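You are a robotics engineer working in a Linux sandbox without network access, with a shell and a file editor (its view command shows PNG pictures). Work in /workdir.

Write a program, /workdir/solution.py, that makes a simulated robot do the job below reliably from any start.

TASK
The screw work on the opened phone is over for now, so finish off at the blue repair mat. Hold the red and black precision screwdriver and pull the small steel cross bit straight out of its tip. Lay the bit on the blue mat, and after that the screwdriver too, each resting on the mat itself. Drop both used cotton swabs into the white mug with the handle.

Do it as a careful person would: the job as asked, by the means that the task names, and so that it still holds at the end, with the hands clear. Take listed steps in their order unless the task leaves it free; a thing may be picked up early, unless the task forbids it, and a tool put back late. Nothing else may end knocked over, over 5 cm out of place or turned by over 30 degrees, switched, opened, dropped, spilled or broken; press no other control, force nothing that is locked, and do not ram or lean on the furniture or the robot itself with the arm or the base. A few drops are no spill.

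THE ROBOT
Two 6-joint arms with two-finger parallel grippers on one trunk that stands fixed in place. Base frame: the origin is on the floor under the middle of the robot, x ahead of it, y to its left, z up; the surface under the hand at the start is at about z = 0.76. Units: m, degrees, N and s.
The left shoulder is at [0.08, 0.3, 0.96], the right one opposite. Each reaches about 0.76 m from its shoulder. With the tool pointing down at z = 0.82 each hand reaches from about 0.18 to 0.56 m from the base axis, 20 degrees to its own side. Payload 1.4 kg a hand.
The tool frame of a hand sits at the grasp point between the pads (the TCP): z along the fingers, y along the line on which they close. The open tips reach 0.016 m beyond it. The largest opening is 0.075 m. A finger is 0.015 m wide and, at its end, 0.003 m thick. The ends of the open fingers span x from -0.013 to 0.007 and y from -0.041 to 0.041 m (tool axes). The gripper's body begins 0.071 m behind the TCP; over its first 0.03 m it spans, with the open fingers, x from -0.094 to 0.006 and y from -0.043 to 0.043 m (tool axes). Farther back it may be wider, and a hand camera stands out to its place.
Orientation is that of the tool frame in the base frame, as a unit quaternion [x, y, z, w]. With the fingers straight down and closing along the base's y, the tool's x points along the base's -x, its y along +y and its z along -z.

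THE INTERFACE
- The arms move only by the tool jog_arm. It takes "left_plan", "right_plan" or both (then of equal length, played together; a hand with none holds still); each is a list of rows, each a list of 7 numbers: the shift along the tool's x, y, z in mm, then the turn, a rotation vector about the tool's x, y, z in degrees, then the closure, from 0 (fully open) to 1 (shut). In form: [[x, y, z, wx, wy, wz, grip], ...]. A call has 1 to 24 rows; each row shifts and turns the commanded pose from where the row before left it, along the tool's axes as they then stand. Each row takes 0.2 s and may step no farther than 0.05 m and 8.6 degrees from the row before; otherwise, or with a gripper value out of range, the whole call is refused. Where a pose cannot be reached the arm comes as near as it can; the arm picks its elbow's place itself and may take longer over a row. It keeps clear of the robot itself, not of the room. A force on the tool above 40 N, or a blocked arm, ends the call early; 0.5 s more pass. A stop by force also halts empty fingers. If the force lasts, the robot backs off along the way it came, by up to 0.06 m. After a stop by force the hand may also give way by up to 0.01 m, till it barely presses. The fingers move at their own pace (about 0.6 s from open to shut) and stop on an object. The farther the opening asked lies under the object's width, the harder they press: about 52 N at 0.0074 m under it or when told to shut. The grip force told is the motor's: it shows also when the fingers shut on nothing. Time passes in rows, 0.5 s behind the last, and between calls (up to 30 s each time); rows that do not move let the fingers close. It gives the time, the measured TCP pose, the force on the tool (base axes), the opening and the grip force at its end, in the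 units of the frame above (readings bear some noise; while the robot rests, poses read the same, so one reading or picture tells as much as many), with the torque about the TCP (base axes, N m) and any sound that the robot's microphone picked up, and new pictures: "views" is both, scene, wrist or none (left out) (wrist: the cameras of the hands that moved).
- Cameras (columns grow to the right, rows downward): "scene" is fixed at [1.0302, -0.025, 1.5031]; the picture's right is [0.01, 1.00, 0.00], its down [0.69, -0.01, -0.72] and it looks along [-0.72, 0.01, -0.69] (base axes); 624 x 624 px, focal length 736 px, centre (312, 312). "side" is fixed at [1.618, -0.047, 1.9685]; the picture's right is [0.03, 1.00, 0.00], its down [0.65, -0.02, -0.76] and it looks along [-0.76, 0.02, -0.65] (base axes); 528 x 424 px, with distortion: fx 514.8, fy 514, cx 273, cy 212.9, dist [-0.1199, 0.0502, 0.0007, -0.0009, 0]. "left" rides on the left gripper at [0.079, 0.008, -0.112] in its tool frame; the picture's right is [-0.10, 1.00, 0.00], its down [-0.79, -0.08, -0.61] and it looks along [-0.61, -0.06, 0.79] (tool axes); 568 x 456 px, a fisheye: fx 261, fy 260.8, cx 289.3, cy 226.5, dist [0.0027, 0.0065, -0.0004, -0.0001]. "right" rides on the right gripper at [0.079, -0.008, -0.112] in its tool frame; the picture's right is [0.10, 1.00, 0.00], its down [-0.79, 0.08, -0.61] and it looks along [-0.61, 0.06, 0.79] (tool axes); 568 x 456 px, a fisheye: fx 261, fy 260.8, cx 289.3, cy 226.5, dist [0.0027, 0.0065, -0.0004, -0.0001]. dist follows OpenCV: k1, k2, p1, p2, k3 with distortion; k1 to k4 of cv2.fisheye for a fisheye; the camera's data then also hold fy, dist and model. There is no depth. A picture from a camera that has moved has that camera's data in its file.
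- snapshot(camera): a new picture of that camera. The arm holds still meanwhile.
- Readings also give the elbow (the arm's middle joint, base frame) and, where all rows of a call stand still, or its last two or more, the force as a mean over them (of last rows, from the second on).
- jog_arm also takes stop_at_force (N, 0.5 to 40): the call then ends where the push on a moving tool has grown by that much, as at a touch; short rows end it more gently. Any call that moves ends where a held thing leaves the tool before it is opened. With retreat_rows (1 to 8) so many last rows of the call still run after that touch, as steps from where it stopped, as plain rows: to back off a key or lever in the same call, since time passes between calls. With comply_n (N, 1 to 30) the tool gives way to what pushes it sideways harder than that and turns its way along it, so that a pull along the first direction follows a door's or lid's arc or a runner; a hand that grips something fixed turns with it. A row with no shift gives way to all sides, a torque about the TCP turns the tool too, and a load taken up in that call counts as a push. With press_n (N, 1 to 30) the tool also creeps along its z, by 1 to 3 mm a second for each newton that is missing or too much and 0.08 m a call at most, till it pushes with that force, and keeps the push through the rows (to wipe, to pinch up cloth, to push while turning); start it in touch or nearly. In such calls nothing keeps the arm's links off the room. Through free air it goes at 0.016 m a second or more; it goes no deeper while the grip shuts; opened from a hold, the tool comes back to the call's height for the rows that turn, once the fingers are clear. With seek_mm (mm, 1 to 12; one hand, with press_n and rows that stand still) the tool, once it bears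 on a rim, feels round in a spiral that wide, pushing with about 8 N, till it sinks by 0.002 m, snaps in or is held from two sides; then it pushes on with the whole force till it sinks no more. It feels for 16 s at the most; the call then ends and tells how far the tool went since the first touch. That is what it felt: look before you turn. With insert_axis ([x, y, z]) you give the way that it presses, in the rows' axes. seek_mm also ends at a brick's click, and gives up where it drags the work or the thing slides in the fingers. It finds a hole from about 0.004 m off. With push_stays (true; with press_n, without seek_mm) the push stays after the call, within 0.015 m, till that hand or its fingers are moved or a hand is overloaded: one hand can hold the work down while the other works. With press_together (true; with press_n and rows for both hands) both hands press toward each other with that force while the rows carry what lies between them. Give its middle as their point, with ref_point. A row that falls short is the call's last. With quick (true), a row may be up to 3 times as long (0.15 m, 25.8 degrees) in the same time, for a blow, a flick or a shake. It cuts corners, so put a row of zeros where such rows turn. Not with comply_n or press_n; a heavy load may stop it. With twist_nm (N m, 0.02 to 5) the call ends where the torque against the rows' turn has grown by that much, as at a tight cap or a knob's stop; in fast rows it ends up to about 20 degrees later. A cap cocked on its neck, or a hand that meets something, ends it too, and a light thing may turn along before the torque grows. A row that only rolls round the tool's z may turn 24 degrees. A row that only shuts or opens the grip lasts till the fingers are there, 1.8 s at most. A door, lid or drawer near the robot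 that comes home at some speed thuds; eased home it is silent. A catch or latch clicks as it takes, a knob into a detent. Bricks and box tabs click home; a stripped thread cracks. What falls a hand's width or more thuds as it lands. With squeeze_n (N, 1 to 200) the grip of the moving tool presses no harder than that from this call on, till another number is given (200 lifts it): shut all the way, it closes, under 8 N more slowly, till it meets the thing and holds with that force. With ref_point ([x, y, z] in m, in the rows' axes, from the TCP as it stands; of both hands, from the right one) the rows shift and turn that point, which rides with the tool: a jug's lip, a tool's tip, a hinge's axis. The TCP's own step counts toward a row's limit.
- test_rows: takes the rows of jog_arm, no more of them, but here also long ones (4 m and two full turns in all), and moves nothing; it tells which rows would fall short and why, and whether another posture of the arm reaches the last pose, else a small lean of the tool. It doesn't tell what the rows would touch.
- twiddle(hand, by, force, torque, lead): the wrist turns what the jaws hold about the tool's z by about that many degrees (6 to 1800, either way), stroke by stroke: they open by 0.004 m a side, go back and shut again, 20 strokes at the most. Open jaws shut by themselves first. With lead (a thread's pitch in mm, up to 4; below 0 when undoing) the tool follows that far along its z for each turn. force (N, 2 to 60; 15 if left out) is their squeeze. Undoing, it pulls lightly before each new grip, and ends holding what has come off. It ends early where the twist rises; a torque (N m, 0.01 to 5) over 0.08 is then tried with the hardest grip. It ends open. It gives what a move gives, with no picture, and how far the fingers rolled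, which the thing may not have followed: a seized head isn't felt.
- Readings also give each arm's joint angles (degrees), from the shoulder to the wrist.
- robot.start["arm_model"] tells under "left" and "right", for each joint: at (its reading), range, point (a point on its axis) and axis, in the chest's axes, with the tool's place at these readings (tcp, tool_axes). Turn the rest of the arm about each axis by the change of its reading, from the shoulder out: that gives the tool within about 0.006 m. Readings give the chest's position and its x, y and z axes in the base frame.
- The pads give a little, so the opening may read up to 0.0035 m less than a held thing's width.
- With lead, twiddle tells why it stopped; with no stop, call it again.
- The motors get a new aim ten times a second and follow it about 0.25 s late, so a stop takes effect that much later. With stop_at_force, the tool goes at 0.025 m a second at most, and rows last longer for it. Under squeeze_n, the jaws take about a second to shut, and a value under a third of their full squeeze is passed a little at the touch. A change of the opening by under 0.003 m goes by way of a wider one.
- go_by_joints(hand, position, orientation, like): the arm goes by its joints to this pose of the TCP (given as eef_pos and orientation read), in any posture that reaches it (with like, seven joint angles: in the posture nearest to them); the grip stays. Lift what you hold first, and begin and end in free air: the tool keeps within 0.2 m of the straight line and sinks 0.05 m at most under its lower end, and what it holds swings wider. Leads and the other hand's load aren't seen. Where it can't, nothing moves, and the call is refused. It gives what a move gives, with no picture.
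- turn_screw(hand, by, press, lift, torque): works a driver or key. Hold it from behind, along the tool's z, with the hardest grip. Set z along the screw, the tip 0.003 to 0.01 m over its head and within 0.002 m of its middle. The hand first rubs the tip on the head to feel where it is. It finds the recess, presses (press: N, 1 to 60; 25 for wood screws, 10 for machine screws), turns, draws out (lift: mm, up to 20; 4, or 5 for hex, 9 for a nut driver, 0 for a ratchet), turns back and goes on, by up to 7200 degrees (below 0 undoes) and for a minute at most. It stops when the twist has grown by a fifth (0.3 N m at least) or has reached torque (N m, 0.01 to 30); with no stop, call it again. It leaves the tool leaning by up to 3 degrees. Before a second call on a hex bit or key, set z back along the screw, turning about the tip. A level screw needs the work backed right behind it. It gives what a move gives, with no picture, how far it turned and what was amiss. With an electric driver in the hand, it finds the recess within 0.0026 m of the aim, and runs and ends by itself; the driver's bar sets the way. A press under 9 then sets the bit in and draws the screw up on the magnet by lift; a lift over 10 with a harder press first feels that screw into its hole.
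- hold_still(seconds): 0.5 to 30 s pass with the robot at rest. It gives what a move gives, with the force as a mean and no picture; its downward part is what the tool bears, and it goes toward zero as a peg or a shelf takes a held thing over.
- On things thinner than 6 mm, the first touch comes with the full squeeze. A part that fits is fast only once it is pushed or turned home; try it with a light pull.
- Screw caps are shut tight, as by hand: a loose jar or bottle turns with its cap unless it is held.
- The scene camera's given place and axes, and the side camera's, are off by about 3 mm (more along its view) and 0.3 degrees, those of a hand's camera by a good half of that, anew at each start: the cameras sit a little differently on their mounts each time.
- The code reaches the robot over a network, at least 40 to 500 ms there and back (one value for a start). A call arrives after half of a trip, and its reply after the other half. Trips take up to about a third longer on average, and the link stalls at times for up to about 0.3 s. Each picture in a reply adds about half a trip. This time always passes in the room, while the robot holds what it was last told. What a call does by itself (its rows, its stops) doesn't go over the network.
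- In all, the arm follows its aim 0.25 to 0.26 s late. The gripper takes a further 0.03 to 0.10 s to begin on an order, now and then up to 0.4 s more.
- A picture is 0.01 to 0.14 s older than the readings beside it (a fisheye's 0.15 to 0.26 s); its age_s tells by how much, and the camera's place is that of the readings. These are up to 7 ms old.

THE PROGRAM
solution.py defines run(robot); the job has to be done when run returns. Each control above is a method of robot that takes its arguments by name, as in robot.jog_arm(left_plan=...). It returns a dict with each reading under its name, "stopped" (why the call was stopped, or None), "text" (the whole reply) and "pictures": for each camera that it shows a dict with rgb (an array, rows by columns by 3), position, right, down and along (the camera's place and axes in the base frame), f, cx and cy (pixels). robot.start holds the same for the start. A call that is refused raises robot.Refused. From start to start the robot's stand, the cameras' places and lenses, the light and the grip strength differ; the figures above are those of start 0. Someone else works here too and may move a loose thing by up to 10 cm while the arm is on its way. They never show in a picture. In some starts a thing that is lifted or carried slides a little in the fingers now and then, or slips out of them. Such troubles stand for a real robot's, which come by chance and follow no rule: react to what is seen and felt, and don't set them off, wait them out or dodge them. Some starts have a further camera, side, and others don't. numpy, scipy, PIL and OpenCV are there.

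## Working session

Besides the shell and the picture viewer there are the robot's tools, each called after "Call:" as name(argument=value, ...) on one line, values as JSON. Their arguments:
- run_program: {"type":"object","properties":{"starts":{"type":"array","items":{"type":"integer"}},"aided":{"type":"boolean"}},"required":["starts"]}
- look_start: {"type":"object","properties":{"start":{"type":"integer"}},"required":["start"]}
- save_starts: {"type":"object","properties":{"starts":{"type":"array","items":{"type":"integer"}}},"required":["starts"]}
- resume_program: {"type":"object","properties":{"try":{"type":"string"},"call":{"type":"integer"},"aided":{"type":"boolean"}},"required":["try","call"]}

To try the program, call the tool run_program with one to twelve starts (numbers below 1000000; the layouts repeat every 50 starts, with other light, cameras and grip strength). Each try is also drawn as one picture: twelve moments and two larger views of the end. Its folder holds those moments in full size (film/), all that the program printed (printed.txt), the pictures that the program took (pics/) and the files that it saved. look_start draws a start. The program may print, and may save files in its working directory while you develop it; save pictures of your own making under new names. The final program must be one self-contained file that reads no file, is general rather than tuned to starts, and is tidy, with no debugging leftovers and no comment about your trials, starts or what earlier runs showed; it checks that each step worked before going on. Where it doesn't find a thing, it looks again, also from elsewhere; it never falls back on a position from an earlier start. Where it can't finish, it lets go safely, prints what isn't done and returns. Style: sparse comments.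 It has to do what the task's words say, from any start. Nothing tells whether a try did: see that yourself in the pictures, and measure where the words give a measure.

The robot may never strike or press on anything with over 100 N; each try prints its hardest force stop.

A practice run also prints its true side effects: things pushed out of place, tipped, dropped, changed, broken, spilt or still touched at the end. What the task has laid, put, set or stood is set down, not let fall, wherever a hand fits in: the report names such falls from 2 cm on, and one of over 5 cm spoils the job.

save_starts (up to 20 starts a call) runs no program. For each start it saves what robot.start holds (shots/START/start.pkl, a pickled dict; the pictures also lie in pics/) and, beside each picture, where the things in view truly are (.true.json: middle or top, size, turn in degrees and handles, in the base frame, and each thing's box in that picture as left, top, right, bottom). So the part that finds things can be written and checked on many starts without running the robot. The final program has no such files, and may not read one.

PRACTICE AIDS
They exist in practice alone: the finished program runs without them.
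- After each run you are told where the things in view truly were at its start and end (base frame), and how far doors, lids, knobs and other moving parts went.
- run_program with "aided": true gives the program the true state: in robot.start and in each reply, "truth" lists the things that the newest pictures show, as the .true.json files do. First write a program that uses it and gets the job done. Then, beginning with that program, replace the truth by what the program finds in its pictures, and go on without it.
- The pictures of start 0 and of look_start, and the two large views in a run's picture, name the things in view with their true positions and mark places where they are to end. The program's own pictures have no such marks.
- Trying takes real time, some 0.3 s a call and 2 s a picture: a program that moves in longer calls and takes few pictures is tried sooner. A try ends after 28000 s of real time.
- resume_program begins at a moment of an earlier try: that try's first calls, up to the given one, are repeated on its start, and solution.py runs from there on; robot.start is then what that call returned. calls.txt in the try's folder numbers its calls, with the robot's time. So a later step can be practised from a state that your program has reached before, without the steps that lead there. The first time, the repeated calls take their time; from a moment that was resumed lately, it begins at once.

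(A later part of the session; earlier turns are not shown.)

```bash
cd /workdir && ls && ls runs && wc -l src/*.py dev/*.py && cat src/a_core.py
```

```text
build.sh
dev
ed.py
lib.py
mont.py
pics
runs
shots
show.py
solution.py
src
start0
tmp
trace.py
003_start0
004_start4
005_start11
006_start11
007_start0
007_start2
008_start0
008_start11
008_start3
009_start1
009_start4
  518 src/a_core.py
  278 src/b_see.py
  506 src/c_job.py
   51 dev/base0.py
   35 dev/cam0.py
   34 dev/e1.py
   48 dev/e2.py
   53 dev/e3.py
   23 dev/e4.py
   83 dev/e5.py
   65 dev/logwrap.py
   44 dev/reg0.py
 1738 total
"""Pull the bit from the screwdriver, lay both on the mat, and drop the swabs into the mug.

The mat's moulded edges are the reference for every camera, and through the hand
cameras for the true pose of each hand. Units are metres and radians unless named.
"""
from contextlib import suppress
from itertools import chain, product
from typing import NamedTuple

import cv2
import numpy as np
from scipy import ndimage
from scipy.optimize import least_squares
from scipy.spatial.transform import Rotation
from scipy.stats import theilslopes

MM = 0.001
DEG = np.pi / 180
UP = np.array([0.0, 0.0, 1.0])

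DESK_Z = 0.76
FLOOR_Z = DESK_Z + 2.7 * MM
RIDGE_Z = DESK_Z + 6 * MM
CRUISE_Z = DESK_Z + 70 * MM

# The mat's outline and pockets: (x from, x to, y from, y to) in mm from its middle.
MAT_OUTLINE = (-150, 150, -224.5, 224.5)
MAT_POCKETS = (
    [(-144, 60.5, -171.5, 199.5), (68, 144, -171.5, -128.5), (68, 144, -123, -20),
     (68, 144, -14, 29), (84.5, 144, 36, 193.5), (66.5, 79, 36, 81)]
    + [(a, b, -218.5, -178) for a, b in
       ((-144, -101), (-95, -65.5), (-59, -39.5), (-34, -7), (-0.5, 18), (23.5, 144))]
    + [(66, 76, a, b) for a, b in
       ((88, 101), (106, 119), (124, 137), (142, 155), (160.5, 173), (179, 194))])
MAT_SCREW_GRID = (-72, 56, -168, -107)

FULL_OPENING = 75 * MM
TIP_Z = 16 * MM
TIP_FRONT = 5.6 * MM
TIP_BACK = -5.6 * MM
TIP_INSET = 2.2 * MM


class Trouble(Exception):
    """A step did not work out."""


# ---------------------------------------------------------------- geometry

def rot(vector):
    return cv2.Rodrigues(np.asarray(vector, float))[0]


def rotvec(matrix):
    return Rotation.from_matrix(matrix).as_rotvec()


def norm(v):
    return float(np.linalg.norm(v))


def unit(v):
    return v / (np.linalg.norm(v, axis=-1, keepdims=True) + 1e-12)


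def level(angle):
    return np.array([np.cos(angle), np.sin(angle), 0.0])


def bearing(v):
    return np.arctan2(v[1], v[0])


def at_height(point, z):
    return np.array([point[0], point[1], z])


def tool_axes(heading, pitch=0.0, roll=0.0):
    """Fingers down and the tool's -x toward heading; pitch swings the fingers that way."""
    return rot(UP * heading) @ rot([roll, 0, 0]) @ rot([0, -pitch, 0]) @ np.diag([-1.0, 1, -1])


def soften(error):
    return np.sign(error) * np.sqrt(np.log1p(error ** 2))


# ---------------------------------------------------------------- cameras

def sample(image, pixels):
    flat = np.asarray(pixels, np.float32).reshape(-1, 2)
    rows = np.pad(flat, ((0, 1024 - len(flat) % 1024), (0, 0))).reshape(-1, 1024, 2)
    values = cv2.remap(image, rows, None, cv2.INTER_LINEAR).reshape(-1, *image.shape[2:])
    return values[:len(flat)].reshape(np.shape(pixels)[:-1] + image.shape[2:])


def blueness(rgb):
    return (rgb[..., 2] - rgb[..., 0]) / (rgb[..., 2] + rgb[..., 0] + 30)


def peaks(strength, least):
    """Rows whose greatest value is a clear peak, and the peaks' fractional columns."""
    best = strength.argmax(1)
    rows = np.flatnonzero((strength.max(1) > least) & (best > 0) & (best < strength.shape[1] - 1))
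    before, top, after = (strength[rows, best[rows] + k] for k in (-1, 0, 1))
    shift = (before - after) / (2 * (before - 2 * top + after) - 1e-9)
    return rows, best[rows] + shift * (before * after != 0)


class View:
    def __init__(self, picture):
        self.rgb = cv2.GaussianBlur(np.asarray(picture["rgb"], np.float32), (0, 0), 0.6)
        self.place = np.array(picture["position"], float)
        axes = np.array([picture[k] for k in ("right", "down", "along")], float).T
        self.axes = Rotation.from_matrix(axes).as_matrix()
        self.focal = np.array([picture["f"], picture.get("fy", picture["f"])])
        self.centre = np.array([picture["cx"], picture["cy"]], float)
        self.fisheye = picture.get("model") == "fisheye"
        self.lens = [*picture.get("dist", [])[:4 if self.fisheye else 2][::-1], 1.0]
        self.registered = False

    def project(self, points):
        local = (np.asarray(points) - self.place) @ self.axes
        radius = np.hypot(local[..., 0], local[..., 1]) + 1e-12
        angle = np.arctan2(radius, local[..., 2])
        if not self.fisheye:
            angle = np.tan(np.minimum(angle, 1.2))
        scale = angle * np.polyval(self.lens, angle ** 2) / radius
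        return local[..., :2] * scale[..., None] * self.focal + self.centre

    def colours(self, points):
        return sample(self.rgb, self.project(points))

    def normals(self, points, along, outward):
        """Pixels of edge points, the edges' normals in the picture, and pixels per mm across."""
        pixels = self.project(points)
        tangent = unit(self.project(points + along * MM) - pixels)
        normal = np.stack([tangent[:, 1], -tangent[:, 0]], -1)
        scale = ((self.project(points + outward * MM) - pixels) * normal).sum(1)
        return pixels, normal * np.sign(scale)[:, None], abs(scale)


class Plan:
    """A level grid onto which pictures are rectified; rows run along x."""

    def __init__(self, middle, half, cell):
        self.cell = cell
        xs, ys = (middle[k] + np.arange(-half[k], half[k], cell) for k in (0, 1))
        self.points = np.stack(np.meshgrid(xs, ys, [middle[2]], indexing="ij"), -1)[:, :, 0]

    def cells(self, points):
        return ((np.asarray(points) - self.points[0, 0]) / self.cell)[..., 1::-1]


def rectangle_edges(rectangles, trim):
    points, normals = [], []
    for box in rectangles:
        for side in range(4):
            axis = side // 2
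            low, high = box[2 - 2 * axis], box[3 - 2 * axis]
            for s in np.linspace(low + trim, high - trim, max(2, int((high - low) / 4))):
                points.append([s, box[side], 0] if axis else [box[side], s, 0])
                normals.append(np.eye(3)[axis] * (1 if side % 2 else -1))
    return np.array(points) * MM, np.array(normals)


class Mat:
    def __init__(self, middle, yaw):
        self.middle, self.yaw, self.axes = at_height(middle, RIDGE_Z), yaw, rot(UP * yaw)
        points, normals = rectangle_edges([MAT_OUTLINE], 10)
        self.outline = self.world(points), normals @ self.axes.T
        points, normals = rectangle_edges(MAT_POCKETS, 3)
        self.ridges = self.world(points), -normals @ self.axes.T

    @classmethod
    def find(cls, views):
        plan = Plan([0.45, 0, RIDGE_Z], (0.4, 0.55), 3 * MM)
        seen = np.zeros(plan.points.shape[:2], bool)
        for view in views:
            rgb = view.colours(plan.points)
            seen |= (blueness(rgb) > 0.35) & (rgb[..., 1] > 0.66 * rgb[..., 2])
        labels, count = ndimage.label(ndimage.binary_opening(seen, iterations=2))
        if not count:
            return None
        blob = plan.points[labels == np.bincount(labels.ravel())[1:].argmax() + 1]
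        middle, size, angle = cv2.minAreaRect(blob[:, :2].astype(np.float32))
        yaw = (angle + 90 * (size[0] > size[1])) * DEG
        mats = [cls(middle, yaw + turn) for turn in (0, np.pi)]
        support = [mat.match(views[0], mat.middle, 0.015, 0.02)[1] for mat in mats]
        return mats[np.argmax(support)] if max(support) > 250 else None

    def world(self, local):
        return self.middle + np.asarray(local) @ self.axes.T

    def local(self, points):
        return (np.asarray(points) - self.middle) @ self.axes

    def inside(self, points, boxes, margin=0.0):
        x, y, _ = np.moveaxis(self.local(points) / MM, -1, 0)
        m = margin / MM
        return np.any([(x > a + m) & (x < b - m) & (y > c + m) & (y < d - m)
                       for a, b, c, d in boxes], 0)

    def height(self, points):
        return np.where(self.inside(points, MAT_POCKETS), FLOOR_Z,
                        np.where(self.inside(points, [MAT_OUTLINE]), RIDGE_Z, DESK_Z))

    def edge_matches(self, view, reach, outer):
        points, outward = self.outline if outer else self.ridges
        if outer:
            wall_seen = ((view.place - points) * outward).sum(1) > 0
            points = points - np.outer(wall_seen, UP) * (RIDGE_Z - DESK_Z)
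        pixels, normal, scale = view.normals(points, np.cross(UP, outward), outward)
        offsets = np.arange(-reach - 3, reach + 3.1, 0.5)
        rgb = sample(view.rgb, pixels[:, None] + normal[:, None] * offsets[:, None])
        before, beyond = blueness(rgb[:, :-12]), blueness(rgb[:, 12:])
        if outer:
            tone, fits = (rgb[..., 2] - rgb[..., 0]) / 8, (before > 0.25) & (beyond < -0.12)
        else:
            tone = np.log(rgb[..., 1] + rgb[..., 2] + 10) / 0.03
            fits = (before > 0.3) & (beyond > 0.3) & (scale > 0.35)[:, None]
        rows, columns = peaks((tone[:, 5:-7] - tone[:, 7:-5]) * fits, 1)
        found = pixels[rows] + normal[rows] * (columns / 2 - reach)[:, None]
        return points[rows], normal[rows], found

    def match(self, view, pivot, shift_sd, turn_sd, first_stage=2):
        """The camera pose that best fits the mat's edges, and how many edge points agree."""
        trial = object.__new__(View)
        vars(trial).update(vars(view))

        def misfit(x, points, normal, found):
            turn = rot(x[3:] * turn_sd)
            trial.place = pivot + turn @ (view.place - pivot) + x[:3] * shift_sd
            trial.axes = turn @ view.axes
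            return ((trial.project(points) - found) * normal).sum(1)

        x = np.zeros(6)
        stages = [(45, 0, 8), (25, 0, 3), (12, 0, 1.5), (6, 7, 1.5), (4, 4, 0.8), (3, 2.5, 0.5)]
        for outer, inner, spread in stages[first_stage:]:
            found = [self.edge_matches(trial, outer, True)]
            if inner:
                found.append(self.edge_matches(trial, inner, False))
            found = [np.concatenate(part) for part in zip(*found)]
            x = least_squares(lambda x: np.r_[soften(misfit(x, *found) / spread), x], x, xtol=1e-4).x
            error = misfit(x, *found)
        return (trial.place, trial.axes), int((abs(error) < 0.7).sum()), len(error)

    def register(self, view, pivot, shift_sd, turn_sd):
        matches = [self.match(view, pivot, shift_sd, turn_sd, stage) for stage in (4, 2, 0)]
        pose, agreeing, total = max(matches, key=lambda match: match[1])
        view.registered = agreeing > max(130, 0.65 * total)
        if view.registered:
            view.place, view.axes = pose


def find_fingertip(view, pixel):
    """The end of a finger near this pixel, where it shows against plain mat."""
    steps = np.arange(-13, 13.1, 0.5)
    rgb = sample(view.rgb, pixel + np.stack(np.meshgrid(steps, steps), -1))
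    tone = rgb[..., 2] - rgb[..., 0]
    ground = np.median(tone)
    if ground < 50 or rgb[..., 0].max() > 110:
        return None
    cover = np.clip((0.85 - tone / ground) / 0.7, 0, 1)
    labels, count = ndimage.label(cover > 0.25)
    if count != 1 or labels[0].any() or not labels[-1].any():
        return None
    width = cover.sum(1) / 2
    top = np.argmax(width > 1.5)
    if not 3 < top < len(steps) - 12 or not 6 < width[top + 10] < 11 or width[top - 3] > 0.6:
        return None
    row = np.interp(1.5, width[top - 1:top + 1], steps[top - 1:top + 1])
    return pixel + [np.average(steps, weights=cover[top:top + 3].sum(0)), row]


# ---------------------------------------------------------------- arms

class Chain:
    """An arm's kinematics, with a fitted model of how the hand truly lies."""

    # Joint offsets, sag per metre of lever, shift of the base, turn of the hand.
    ERROR_SD = np.r_[np.array([1.5, 1.5, 2, 3, 3, 3]) * DEG, np.array([2, 3, 5, 5]) * DEG,
                     [0.025] * 3, [0.4 * DEG] * 3]

    def __init__(self, model, chest, chest_axes):
        self.used = [k for k, axis in enumerate(model["axis"]) if norm(axis) > 0.5]
        self.home = np.radians(model["at"])[self.used]
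        self.low, self.high = np.radians(model["range"])[self.used].T
        self.low = self.low + np.array([4, 4, 45, 4, 4, 4]) * DEG  # keep the elbow bent
        self.high = self.high - 4 * DEG
        self.points = chest + np.array(model["point"])[self.used] @ chest_axes
        self.directions = unit(np.array(model["axis"])[self.used] @ chest_axes)
        self.tcp = chest + np.array(model["tcp"]) @ chest_axes
        self.axes = Rotation.from_matrix((np.array(model["tool_axes"]) @ chest_axes).T).as_matrix()
        self.errors = np.zeros(len(self.ERROR_SD))
        self.nearby = self.home, np.zeros(6)

    def forward(self, q):
        turn, shift, directions, points = np.eye(3), np.zeros(3), [], []
        for direction, point, angle in zip(self.directions, self.points, q - self.home):
            directions.append(turn @ direction)
            points.append(turn @ point + shift)
            turn = turn @ rot(direction * angle)
            shift = points[-1] - turn @ point
        tcp = turn @ self.tcp + shift
        jacobian = np.c_[np.cross(directions, tcp - np.array(points)), directions].T
        return tcp, turn @ self.axes, jacobian

    def modelled(self, q):
        _, axes, jacobian = self.forward(q)
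        levers = (jacobian[2] + np.cross(jacobian[3:].T, axes @ [-0.044, 0, -0.11])[:, 2])[1:5]
        e = self.errors
        tcp, axes, jacobian = self.forward(q + e[:6] + np.r_[0, levers * e[6:10], 0])
        gradient = np.c_[jacobian, jacobian[:, 1:5] * levers, np.eye(6)[:, :3], np.eye(6)[:, 3:] @ axes]
        return tcp + e[10:13], axes @ rot(e[13:]), gradient

    def true(self, q):
        tcp, axes, gradient = self.modelled(q)
        rest = self.nearby[1] * np.exp(-(norm(q - self.nearby[0]) / 0.7) ** 2)
        return tcp + rest[:3], rot(rest[3:]) @ axes, gradient[:, :6]

    def learn(self, sightings):
        weights = np.array([1 / MM] * 3 + [1 / (0.3 * DEG)] * 3)
        for rounds_left in (3, 2, 1, 0):
            rows, values = [np.diag(1 / self.ERROR_SD)], [-self.errors / self.ERROR_SD]
            for q, seen_tcp, seen_axes in sightings:
                tcp, axes, gradient = self.modelled(q)
                self.nearby = q, np.r_[seen_tcp - tcp, rotvec(seen_axes @ axes.T)]
                trust = weights / np.hypot(1, norm(self.nearby[1] * weights) / 6 * (rounds_left < 3))
                rows.append(gradient * trust[:, None])
                values.append(self.nearby[1] * trust)
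            if rounds_left:
                self.errors += np.linalg.lstsq(np.vstack(rows), np.hstack(values), rcond=None)[0]

    def solve(self, tcp, axes, q):
        """Joints that bring the true hand nearest to this pose, and by how much they miss it."""
        scale = np.array([1, 1, 1, 0.05, 0.05, 0.05])
        for _ in range(30):
            now, now_axes, jacobian = self.true(q)
            error = np.r_[tcp - now, rotvec(axes @ now_axes.T)] * scale
            jacobian = jacobian * scale[:, None]
            for _ in range(3):
                step = np.linalg.solve(jacobian.T @ jacobian + 1e-5 * np.eye(6), jacobian.T @ error)
                jacobian = jacobian * np.where(step > 0, q < self.high, q > self.low)
            before, q = q, np.clip(q + step / max(1, abs(step).max() / 0.5), self.low, self.high)
            if abs(q - before).max() < 2e-4:
                break
        return q, norm(error)

    def strain(self, tcp, axes):
        """By how many degrees a pose crowds the joints' limits; infinite when out of reach."""
        q, miss = self.solve(tcp, axes, self.home)
        room = np.minimum(q - self.low, self.high - q) / DEG
        return np.maximum(0, np.array([6, 6, 14, 6, 6, 5]) - room).sum() if miss < 0.1 * MM else np.inf


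class Arm:
    FRICTION = np.array([0.22, 0.85, 0.6, 0.4, 0.25, 0.3]) * DEG

    def __init__(self, robot, name, readings):
        self.robot, self.name, self.readings = robot, name, readings
        self.chain = Chain(readings["arm_model"][name], np.array(readings["chest position"]),
                           np.array(readings["chest axes"]))
        self.shoulder = self.chain.points[0]
        self.side = np.sign(self.shoulder[1])
        self.command = tcp, axes = self.read_pose()
        self.rest = tcp + 60 * MM * UP, axes
        self.closure = float(np.clip(1 - self.opening / FULL_OPENING, 0, 1))
        self.leads = np.array([self.FRICTION, self.FRICTION])
        view = View(readings["pictures"][name])
        self.mount = self.given_mount = axes.T @ (view.place - tcp)
        self.mount_axes = axes.T @ view.axes
        self.sightings, self.fingertips = [], []

    @property
    def opening(self):
        return self.readings[self.name + "_opening"]

    @property
    def holding(self):
        return self.closure == 1 and self.opening > 0.35 * MM

    def read_pose(self):
        return (np.array(self.readings[self.name + "_eef_pos"]),
                Rotation.from_quat(self.readings[self.name + "_orientation"]).as_matrix())

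    def joints(self):
        q = np.radians(self.readings[self.name + "_joint angles"])[self.chain.used]
        tcp, _, jacobian = self.chain.forward(q)
        return q + np.linalg.pinv(jacobian[:3]) @ (self.read_pose()[0] - tcp)

    def pose(self):
        return self.chain.true(self.joints())[:2]

    def locate(self, view, mat):
        """Put a hand picture in its true place, and learn from it where the hand is."""
        tcp, axes = self.pose()
        view.axes = axes @ self.mount_axes
        self.fit_mount(view, tcp, axes)
        mat.register(view, tcp, 6 * MM, 0.06 if len(self.sightings) < 3 else 0.02)
        if view.registered:
            self.sightings.append((self.joints(), view.place, view.axes @ self.mount_axes.T))
            del self.sightings[20:-15]
            self.chain.learn([(q, place - a @ self.mount, a) for q, place, a in self.sightings])
        return view

    def fit_mount(self, view, tcp, axes):
        def project(mount, tips):
            view.place = tcp + axes @ mount
            return view.project(tcp + tips @ axes.T)

        if self.opening > 8 * MM and self.closure < 1:
            for side in (-1, 1):
                tip = np.array([TIP_FRONT, side * (self.opening / 2 + TIP_INSET), TIP_Z])
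                found = find_fingertip(view, project(self.mount, tip))
                if found is not None:
                    self.fingertips.append((tip, found))
        if self.fingertips:
            tips, pixels = map(np.array, zip(*self.fingertips))
            self.mount = least_squares(
                lambda m: np.r_[soften((project(m, tips) - pixels).ravel() / 0.5),
                                (m - self.given_mount) / (1.5 * MM)], self.mount, x_scale=MM).x
        view.place = tcp + axes @ self.mount

    def play(self, poses, **options):
        for batch in np.array_split(np.arange(len(poses)), -(-len(poses) // 24)):
            rows, last = [], self.command
            for tcp, axes in (poses[k] for k in batch):
                row = np.r_[(tcp - last[0]) @ last[1] / MM, rotvec(last[1].T @ axes) / DEG]
                rows.append([*map(float, row), self.closure])
                last = tcp, axes
            reply = self.robot.jog_arm(**{self.name + "_plan": rows}, **options)
            self.readings.update(reply)
            self.command = self.read_pose() if reply["stopped"] else last
            if reply["stopped"]:
                raise Trouble(reply["stopped"])

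    def follow(self, path, learn):
        """Play a path of joint angles, leading each moving joint by what its friction takes."""
        aims = []
        for before, q in zip(path, path[1:]):
            going = np.clip((q - before) * (len(path) - 1) / (0.04 * DEG), -1, 1)
            aims.append(q + going * np.where(going > 0, *self.leads))
        self.play([self.chain.forward(q)[:2] for q in (*aims, aims[-1], path[-1])])
        if learn:
            short = (path[-1] - self.joints()) * np.trunc(going)
            stuck = short > 0.7 * abs(path[-1] - path[0])
            change = np.clip(0.5 * short + 0.1 * stuck * self.FRICTION, -0.25 * DEG, 0.25 * DEG)
            self.leads[(going < 0).astype(int), np.arange(6)] += change
            self.leads = np.clip(self.leads, -self.FRICTION, 3 * self.FRICTION)

    def move(self, tcp, axes=None, step=0.03, touching=False, roughly=False):
        """Bring the true hand along a straight line to a pose."""
        start = self.joints()
        origin, origin_axes, _ = self.chain.true(start)
        axes = origin_axes if axes is None else axes
        goal, miss = self.chain.solve(tcp, axes, start)
        if miss > 2.5 * MM:
            other = self.chain.solve(tcp, axes, self.chain.home)
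            goal, miss = other if other[1] < miss / 2 else (goal, miss)
        if miss > 2.5 * MM and not roughly:
            raise Trouble(f"a pose is out of the {self.name} arm's reach")
        between = [self.chain.forward(q)[1] for q in np.linspace(start, goal, 9)]
        turn = 8 * max(norm(rotvec(a.T @ b)) for a, b in zip(between, between[1:]))
        count = int(np.ceil(max(norm(tcp - origin) / step, turn / (6 * DEG), 1)))
        path = [start]
        for share in np.cumsum([0.5] + [1] * (count - 1) + [0.4, 0.1]) / count:
            q = start + share * (goal - start)
            path.append(self.chain.solve(origin + share * (tcp - origin), self.chain.true(q)[1], q)[0])
        self.follow(path, learn=not touching)

    def rise(self, z, step=0.03):
        tcp = self.pose()[0]
        if tcp[2] < z - 4 * MM:
            self.move(at_height(tcp, z), step=step, roughly=True)

    def travel(self, tcp, axes):
        """Go up, across and down to a pose."""
        now, now_axes = self.pose()
        if norm((tcp - now)[:2]) > 25 * MM or norm(rotvec(axes @ now_axes.T)) > 25 * DEG:
            z = max(now[2], tcp[2], CRUISE_Z)
            self.rise(z)
            if z > tcp[2] + 15 * MM:
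                self.move(at_height(tcp, z), axes, roughly=True)
        self.move(tcp, axes, step=0.02, roughly=True)

    def settle(self, tcp, tolerance_mm):
        """Nudge single joints until the hand is within tolerance (tool axes) of a point."""
        tolerance = np.array(tolerance_mm) * MM
        for _ in range(6):
            q = self.joints()
            now, axes, jacobian = self.chain.true(q)
            error = (tcp - now) @ axes / tolerance
            if abs(error).max() < 1:
                break
            effect = (jacobian[:3].T @ axes / tolerance).T
            self.follow([q, q + fewest_joints(effect, error, self.FRICTION)], learn=True)

    def open(self, width):
        self.closure = float(1 - width / FULL_OPENING)
        self.play([self.command] * 2)

    def shut(self, force):
        self.closure = 1.0
        self.play([self.command] * 2, squeeze_n=force)


def fewest_joints(effect, error, friction):
    """The joint step that removes most of an error while disturbing few, smooth joints."""
    options = []
    for code in range(1, 32):
        chosen = [k for k in range(5) if code >> k & 1]
        part = effect[:, chosen]
        step = np.zeros(6)
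        step[chosen] = np.linalg.solve(part.T @ part + np.eye(len(chosen)) / (1.5 * DEG) ** 2,
                                       part.T @ error)
        scatter = ((part * 0.12 * friction[chosen]) ** 2).sum()
        options.append((norm(effect @ step - error) ** 2 + scatter + norm(step / (1.5 * DEG)) ** 2, step))
    return min(options, key=lambda option: option[0])[1]
```

```bash
cd /workdir && cat src/b_see.py
```

```text
# ---------------------------------------------------------------- finding things

class Rod(NamedTuple):
    centre: np.ndarray
    axis: np.ndarray
    length: float = 0.0

    def at(self, distance):
        return self.centre + np.multiply.outer(distance, self.axis)

    def distance(self, points):
        nearest = np.clip((points - self.centre) @ self.axis, -self.length / 2, self.length / 2)
        return np.linalg.norm(self.at(nearest) - points, axis=-1)

    def into(self, tcp, axes):
        return Rod((self.centre - tcp) @ axes, self.axis @ axes, self.length)

    def out_of(self, tcp, axes):
        return Rod(tcp + axes @ self.centre, axes @ self.axis, self.length)


class Trace(NamedTuple):
    rod: Rod
    width: float
    whiteness: float
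    share_on_mat: float


def ramp(value, low, high):
    return np.clip((value - low) / (high - low), 0, 1)


def redness(rgb):
    r, g, b = np.moveaxis(rgb, -1, 0)
    return (r - g - np.maximum(g - b, 0)) / (r + g + 20)


def paleness(rgb):
    return (rgb.min(-1) + 10) / (rgb.max(-1) + 10)


# The screwdriver's radius along its axis, in mm from the middle of its body toward the bit.
PROFILE = np.array([(-55, 7.5), (-45, 8.3), (-35, 8), (-10, 6.8), (12, 5.7), (26, 7.8), (30.5, 7),
                    (31, 4.8), (42, 4.8), (43, 4), (51, 3.9), (54, 3.1)]).T * MM
CAP_END, COLLAR, CHUCK_END, BIT_END = -76 * MM, 22 * MM, 54 * MM, 72 * MM
HANDLE_RADIUS = 8.5 * MM


def screwdriver_likeness(view, centres, axes):
    """How well the front half and the rear half show for each of these poses, 0 to 1."""
    across = unit(np.cross(axes, view.place - centres))
    facing = np.cross(across, axes)

    def patch(alongs, acrosses, height):
        s, t = (grid.reshape(-1, 1, 1) * MM for grid in np.meshgrid(alongs, acrosses))
        return view.colours(centres + s * axes + t * across + height * MM * facing)

    def red(*where):
        return ramp(redness(patch(*where)), 0.08, 0.45).mean(0)

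    def dark(*where):
        return ramp(patch(*where).max(-1), 170, 50).mean(0)

    def clear(alongs, distance):
        return ramp(patch(alongs, (-distance, distance), 0)[..., 1], 25, 75).mean(0)

    front = red((18, 22, 27), (-4, 0, 4), 5) * dark((33, 42, 52), (-1, 1), 3) * clear((40, 46, 52), 7)
    rear = red((-51, -45, -39), (-5, 0, 5), 6) * dark((-69, -62), (-5, 5), 5) * clear((-45, -10, 22), 13)
    return front, rear


def screwdriver_edges(view, rod):
    """Points on the outline and on the red parts' ends, with directions along and off the edge."""
    across = unit(np.cross(rod.axis, view.place - rod.centre))
    facing = np.cross(across, rod.axis)
    edges = [(s, side * across, rod.axis, side * across)
             for s in (*range(-52, 12, 6), *range(13, 30, 3), 33, 36, 39, 45, 48, 51) for side in (-1, 1)]
    rings = [(s, np.cos(a) * facing + np.sin(a) * across, np.cos(a) * across - np.sin(a) * facing, way * rod.axis)
             for s, way in ((-55, -1), (-35, 1), (15, -1), (30.5, 1)) for a in np.arange(-50, 51, 25) * DEG]
    s, radial, along, outward = map(np.array, zip(*edges, *rings))
    points = rod.at(s * MM) + radial * np.interp(s * MM, *PROFILE)[:, None]
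    return points, along, outward, np.arange(len(s)) >= len(edges)


def fit_screwdriver(views, guess, frame, shift_sd, turn_sd):
    """Refine a pose by the edges; the guess is trusted as far as told along the frame's axes."""
    def posed(x):
        return Rod(guess.centre + frame @ (x[:3] * shift_sd), rot(frame @ (x[3:] * turn_sd)) @ guess.axis)

    def matches(view, x, reach):
        points, along, outward, ring = screwdriver_edges(view, posed(x))
        pixels, normal, scale = view.normals(points, along, outward)
        reach = np.ceil(2 * reach * np.median(scale)) / 2
        offsets = np.arange(-reach - 1, reach + 1.1, 0.5)
        rgb = sample(view.rgb, pixels[:, None] + normal[:, None] * offsets[:, None])
        tone = np.where(ring[:, None], rgb[..., 1] - rgb[..., 0], rgb[..., 1])
        rows, columns = peaks(tone[:, 4:] - tone[:, :-4], 12)
        return view, rows, normal[rows], pixels[rows] + normal[rows] * (columns / 2 - reach)[:, None]

    def misfit(x, found, spread):
        errors = [((view.project(screwdriver_edges(view, posed(x))[0][rows]) - pixels) * normal).sum(1)
                  for view, rows, normal, pixels in found]
        return np.r_[soften(np.concatenate(errors) / spread), x]

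    x = np.zeros(6)
    for reach, spread in ((3, 1.5), (2, 1), (1.5, 0.7)):
        found = [matches(view, x, reach) for view in views]
        x = least_squares(misfit, x, args=(found, spread), xtol=1e-3).x
    return posed(x), int((abs(misfit(x, found, spread)[:-6]) < 0.85).sum())


def find_screwdriver(views, middle, reach):
    """The screwdriver, if it lies within reach of this point."""
    plan = Plan(at_height(middle, FLOOR_Z + HANDLE_RADIUS + MM), (reach, reach), 3 * MM)
    cells = plan.points.reshape(-1, 3)
    votes = sum(ramp(redness(view.colours(cells)), 0.15, 0.5) for view in views)
    turns = np.array([level(angle) for angle in np.arange(0, 360, 3) * DEG])
    collars = cells[np.argsort(-votes)[:400]]
    axes = np.tile(turns, (len(collars), 1))
    centres = np.repeat(collars, len(turns), 0) - COLLAR * axes
    scores = np.array([np.prod(screwdriver_likeness(view, centres, axes), 0) for view in views])
    best = scores.sum(0).argmax()
    views = [view for view, score in zip(views, scores[:, best]) if score > 0.25]
    if not views:
        return None
    views = [min(views, key=lambda view: norm(view.place - centres[best]) / view.focal[0])]
    guess = Rod(centres[best], axes[best])
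    fits = [fit_screwdriver(views, rod, np.eye(3), np.array([4, 4, 1.5]) * MM, np.array([2, 2, 4]) * DEG)
            for rod in (guess, Rod(guess.at(-24 * MM), -guess.axis))]
    return max(fits, key=lambda fit: fit[1])[0]


def find_held_screwdriver(views, held, tcp, axes):
    """The screwdriver between these fingers, where it may have slid or swung a little."""
    slide, sink, swing = (grid.ravel() for grid in np.meshgrid(
        np.arange(-20, 21, 2) * MM, np.arange(-8, 9, 2) * MM, np.arange(-36, 37, 2) * DEG))
    directions = Rotation.from_euler("y", swing[:, None]).apply(held.axis)
    grip = held.at(-held.centre @ held.axis)
    centres = grip + np.outer(sink, UP) + (held.centre @ held.axis + slide)[:, None] * directions
    centres, directions = tcp + centres @ axes.T, directions @ axes.T
    score = sum(np.sum(screwdriver_likeness(view, centres, directions), 0) for view in views)
    best = np.argmax(score - 3 * abs(slide) - 8 * abs(sink) - 0.2 * abs(swing))
    if score[best] < 0.3:
        return None
    return fit_screwdriver(views, Rod(centres[best], directions[best]), axes,
                           np.array([3, 1.5, 3]) * MM, np.array([2, 3, 2]) * DEG)[0]


def chuck_is_empty(views, screwdriver):
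    """Whether the mat shows where the bit's shank would be."""
    shank = screwdriver.at(CHUCK_END + np.array([4, 6, 8]) * MM)
    for view in views:
        across = unit(np.cross(screwdriver.axis, view.place - shank[0]))
        points = shank[:, None] + np.outer(np.arange(-2, 3) * MM, across)
        if blueness(view.colours(points)).min() > 0.35:
            return True
    return False


MUG_RADIUS, MUG_HEIGHT = 39 * MM, 95 * MM


def mug_likeness(view, feet):
    """How well a pale, upright cylinder of the mug's size shows on each of these spots."""
    away = unit((feet - view.place) * [1, 1, 0])[:, None]
    across = np.cross(UP, away)
    arc, wall = np.linspace(-70, 70, 7), np.linspace(0.2, 0.95, 7)
    turn = np.r_[[90] * 7, [-90] * 7, arc + 180 * (view.place[2] < DESK_Z + MUG_HEIGHT), arc[1::2] + 180]
    rise = np.r_[wall, wall, [1] * 7, [0] * 3][:, None] * MUG_HEIGHT
    radial = np.sin(turn * DEG)[:, None] * across + np.cos(turn * DEG)[:, None] * away
    points = feet[:, None] + MUG_RADIUS * radial + rise * UP
    along = np.where(np.arange(len(turn))[:, None] < 14, UP, np.cross(UP, radial))
    outward = unit(np.cross(along, points - view.place))
    outward *= np.sign((outward * (points - feet[:, None] - MUG_HEIGHT / 2 * UP)).sum(-1, keepdims=True))
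    inner, outer = (view.colours(points + side * 5 * MM * outward) for side in (-1, 1))
    contrast = np.linalg.norm(np.log((inner + 15) / (outer + 15)), axis=-1)

    def white(rgb):
        return ramp(paleness(rgb), 0.42, 0.6) * ramp(rgb.min(-1), 40, 75)

    body = view.colours(feet[:, None] + rise[:14] * UP + 0.4 * MUG_RADIUS * radial[:, :14])
    return (white(inner) * ramp(contrast, 0.05, 0.7)).mean(1) * white(body).mean(1)


def find_mug(views, middle, reach):
    """The middle of the mug's rim, if the mug stands within reach of this point."""
    for half, cell in ((reach, 7 * MM), (12 * MM, 2 * MM)):
        feet = Plan(at_height(middle, DESK_Z), (half, half), cell).points.reshape(-1, 3)
        scores = np.array([mug_likeness(view, feet) for view in views])
        best = scores.sum(0).argmax()
        middle = feet[best]
    return middle + MUG_HEIGHT * UP if scores[:, best].max() > 0.45 else None


def thinness(rgb, gap):
    """How much paler each cell is than the ground, mat or wood, a gap of columns to both sides."""
    tone, hue = paleness(rgb), blueness(rgb)
    flank = np.maximum(np.roll(tone, gap, 1), np.roll(tone, -gap, 1))
    same_ground = np.roll(hue, gap, 1) * np.roll(hue, -gap, 1) > 0
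    return (tone - flank) * (flank < 0.58) * same_ground


def trace_rod(view, rod):
    """Follow a thin, pale thing to both of its ends."""
    along, across = np.arange(-80, 80.1) * MM, np.arange(-9, 9.1, 0.5) * MM
    for _ in range(3):
        side = np.cross(UP, rod.axis)
        rgb = view.colours(rod.at(along)[:, None] + across[:, None] * side)
        ridge = ndimage.gaussian_filter(thinness(rgb, 9)[:, 9:-9], 1.2)
        labels, _ = ndimage.label(ndimage.binary_closing(ridge[:, 4:-4].max(1) > 0.1, iterations=2))
        near = labels[72:89][labels[72:89] > 0]
        if not len(near):
            return None
        rows = np.flatnonzero(labels == np.bincount(near).argmax())
        if len(rows) < 12:
            return None
        weight = np.maximum(ridge[rows] - 0.5 * ridge[rows].max(1, keepdims=True), 1e-6)
        offset = weight @ across[9:-9] / weight.sum(1)
        slope, shift = theilslopes(offset, along[rows] - along[rows].mean(), method="joint")[:2]
        rod = Rod(rod.at(along[rows].mean()) + shift * side, unit(rod.axis + slope * side), len(rows) * MM)
    section = np.median(rgb[rows].min(-1), 0)
    section -= max(section[:6].mean(), section[-6:].mean())
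    flanks = rgb[rows][:, [6, -7]]
    whiteness = section.max() / (np.median(flanks.max(-1)) + 20)
    return Trace(rod, (section > section.max() / 2).sum() * 0.5 * MM, whiteness, (blueness(flanks) > 0.2).mean())


def find_rods(view, middle, reach):
    """All thin, pale things that lie within reach of this point."""
    plan = Plan(middle, (reach, reach), MM)
    rgb = view.colours(plan.points)
    steps = np.arange(-reach, reach, MM)
    seeds = []
    for angle in np.arange(0, 180, 7.5) * DEG:
        points = middle + steps[:, None, None] * level(angle) + steps[:, None] * level(angle + np.pi / 2)
        ridge = ramp(thinness(sample(rgb, plan.cells(points)), 4), 0.03, 0.3)
        score = ndimage.uniform_filter(ridge, (19, 1))
        score *= ndimage.minimum_filter(ridge, (15, 1)) > 0.1
        for cell in np.argwhere((score > 0.35) & (score == ndimage.maximum_filter(score, (25, 7)))):
            seeds.append((score[tuple(cell)], Rod(points[tuple(cell)], level(angle))))
    found = []
    for _, seed in sorted(seeds, key=lambda seed: -seed[0]):
        if all(rod.distance(seed.centre) > 4 * MM for rod, *_ in found):
            found += filter(None, [trace_rod(view, seed)])
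    return found


class Room:
    """The free space on the mat."""

    def __init__(self, mat, views):
        self.plan = Plan(at_height(mat.middle, FLOOR_Z + MM), (0.28, 0.28), MM)
        bare = np.zeros(self.plan.points.shape[:2], bool)
        specks = bare.copy()
        for view in views:
            rgb = view.colours(self.plan.points)
            rays = view.place - self.plan.points
            sharp = (rays ** 2).sum(-1) / rays[..., 2] / view.focal[0] < 2.5 * MM
            blue = sharp & (blueness(rgb) > 0.3) & (rgb[..., 1] > 0.6 * rgb[..., 2])
            pale = ndimage.white_tophat(rgb[..., 0], 9) > 0.22 * rgb[..., 2] + 5
            specks |= pale & ndimage.binary_closing(blue, iterations=4)
            bare |= blue
        flat = mat.height(self.plan.points) == FLOOR_Z
        self.to_things, self.to_ridges = (
            np.float32(ndimage.distance_transform_edt(free) * MM) for free in (bare & ~specks, flat))

    def occupy(self, rod):
        self.to_things = np.minimum(self.to_things, np.float32(rod.distance(self.plan.points) - 3 * MM))

    def at(self, points):
        """Distances to the nearest thing and to the nearest ridge."""
        cells = self.plan.cells(points)
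        return sample(self.to_things, cells), sample(self.to_ridges, cells)

    def spots(self, least):
        return self.plan.points[::6, ::6][self.to_things[::6, ::6] > least]
```

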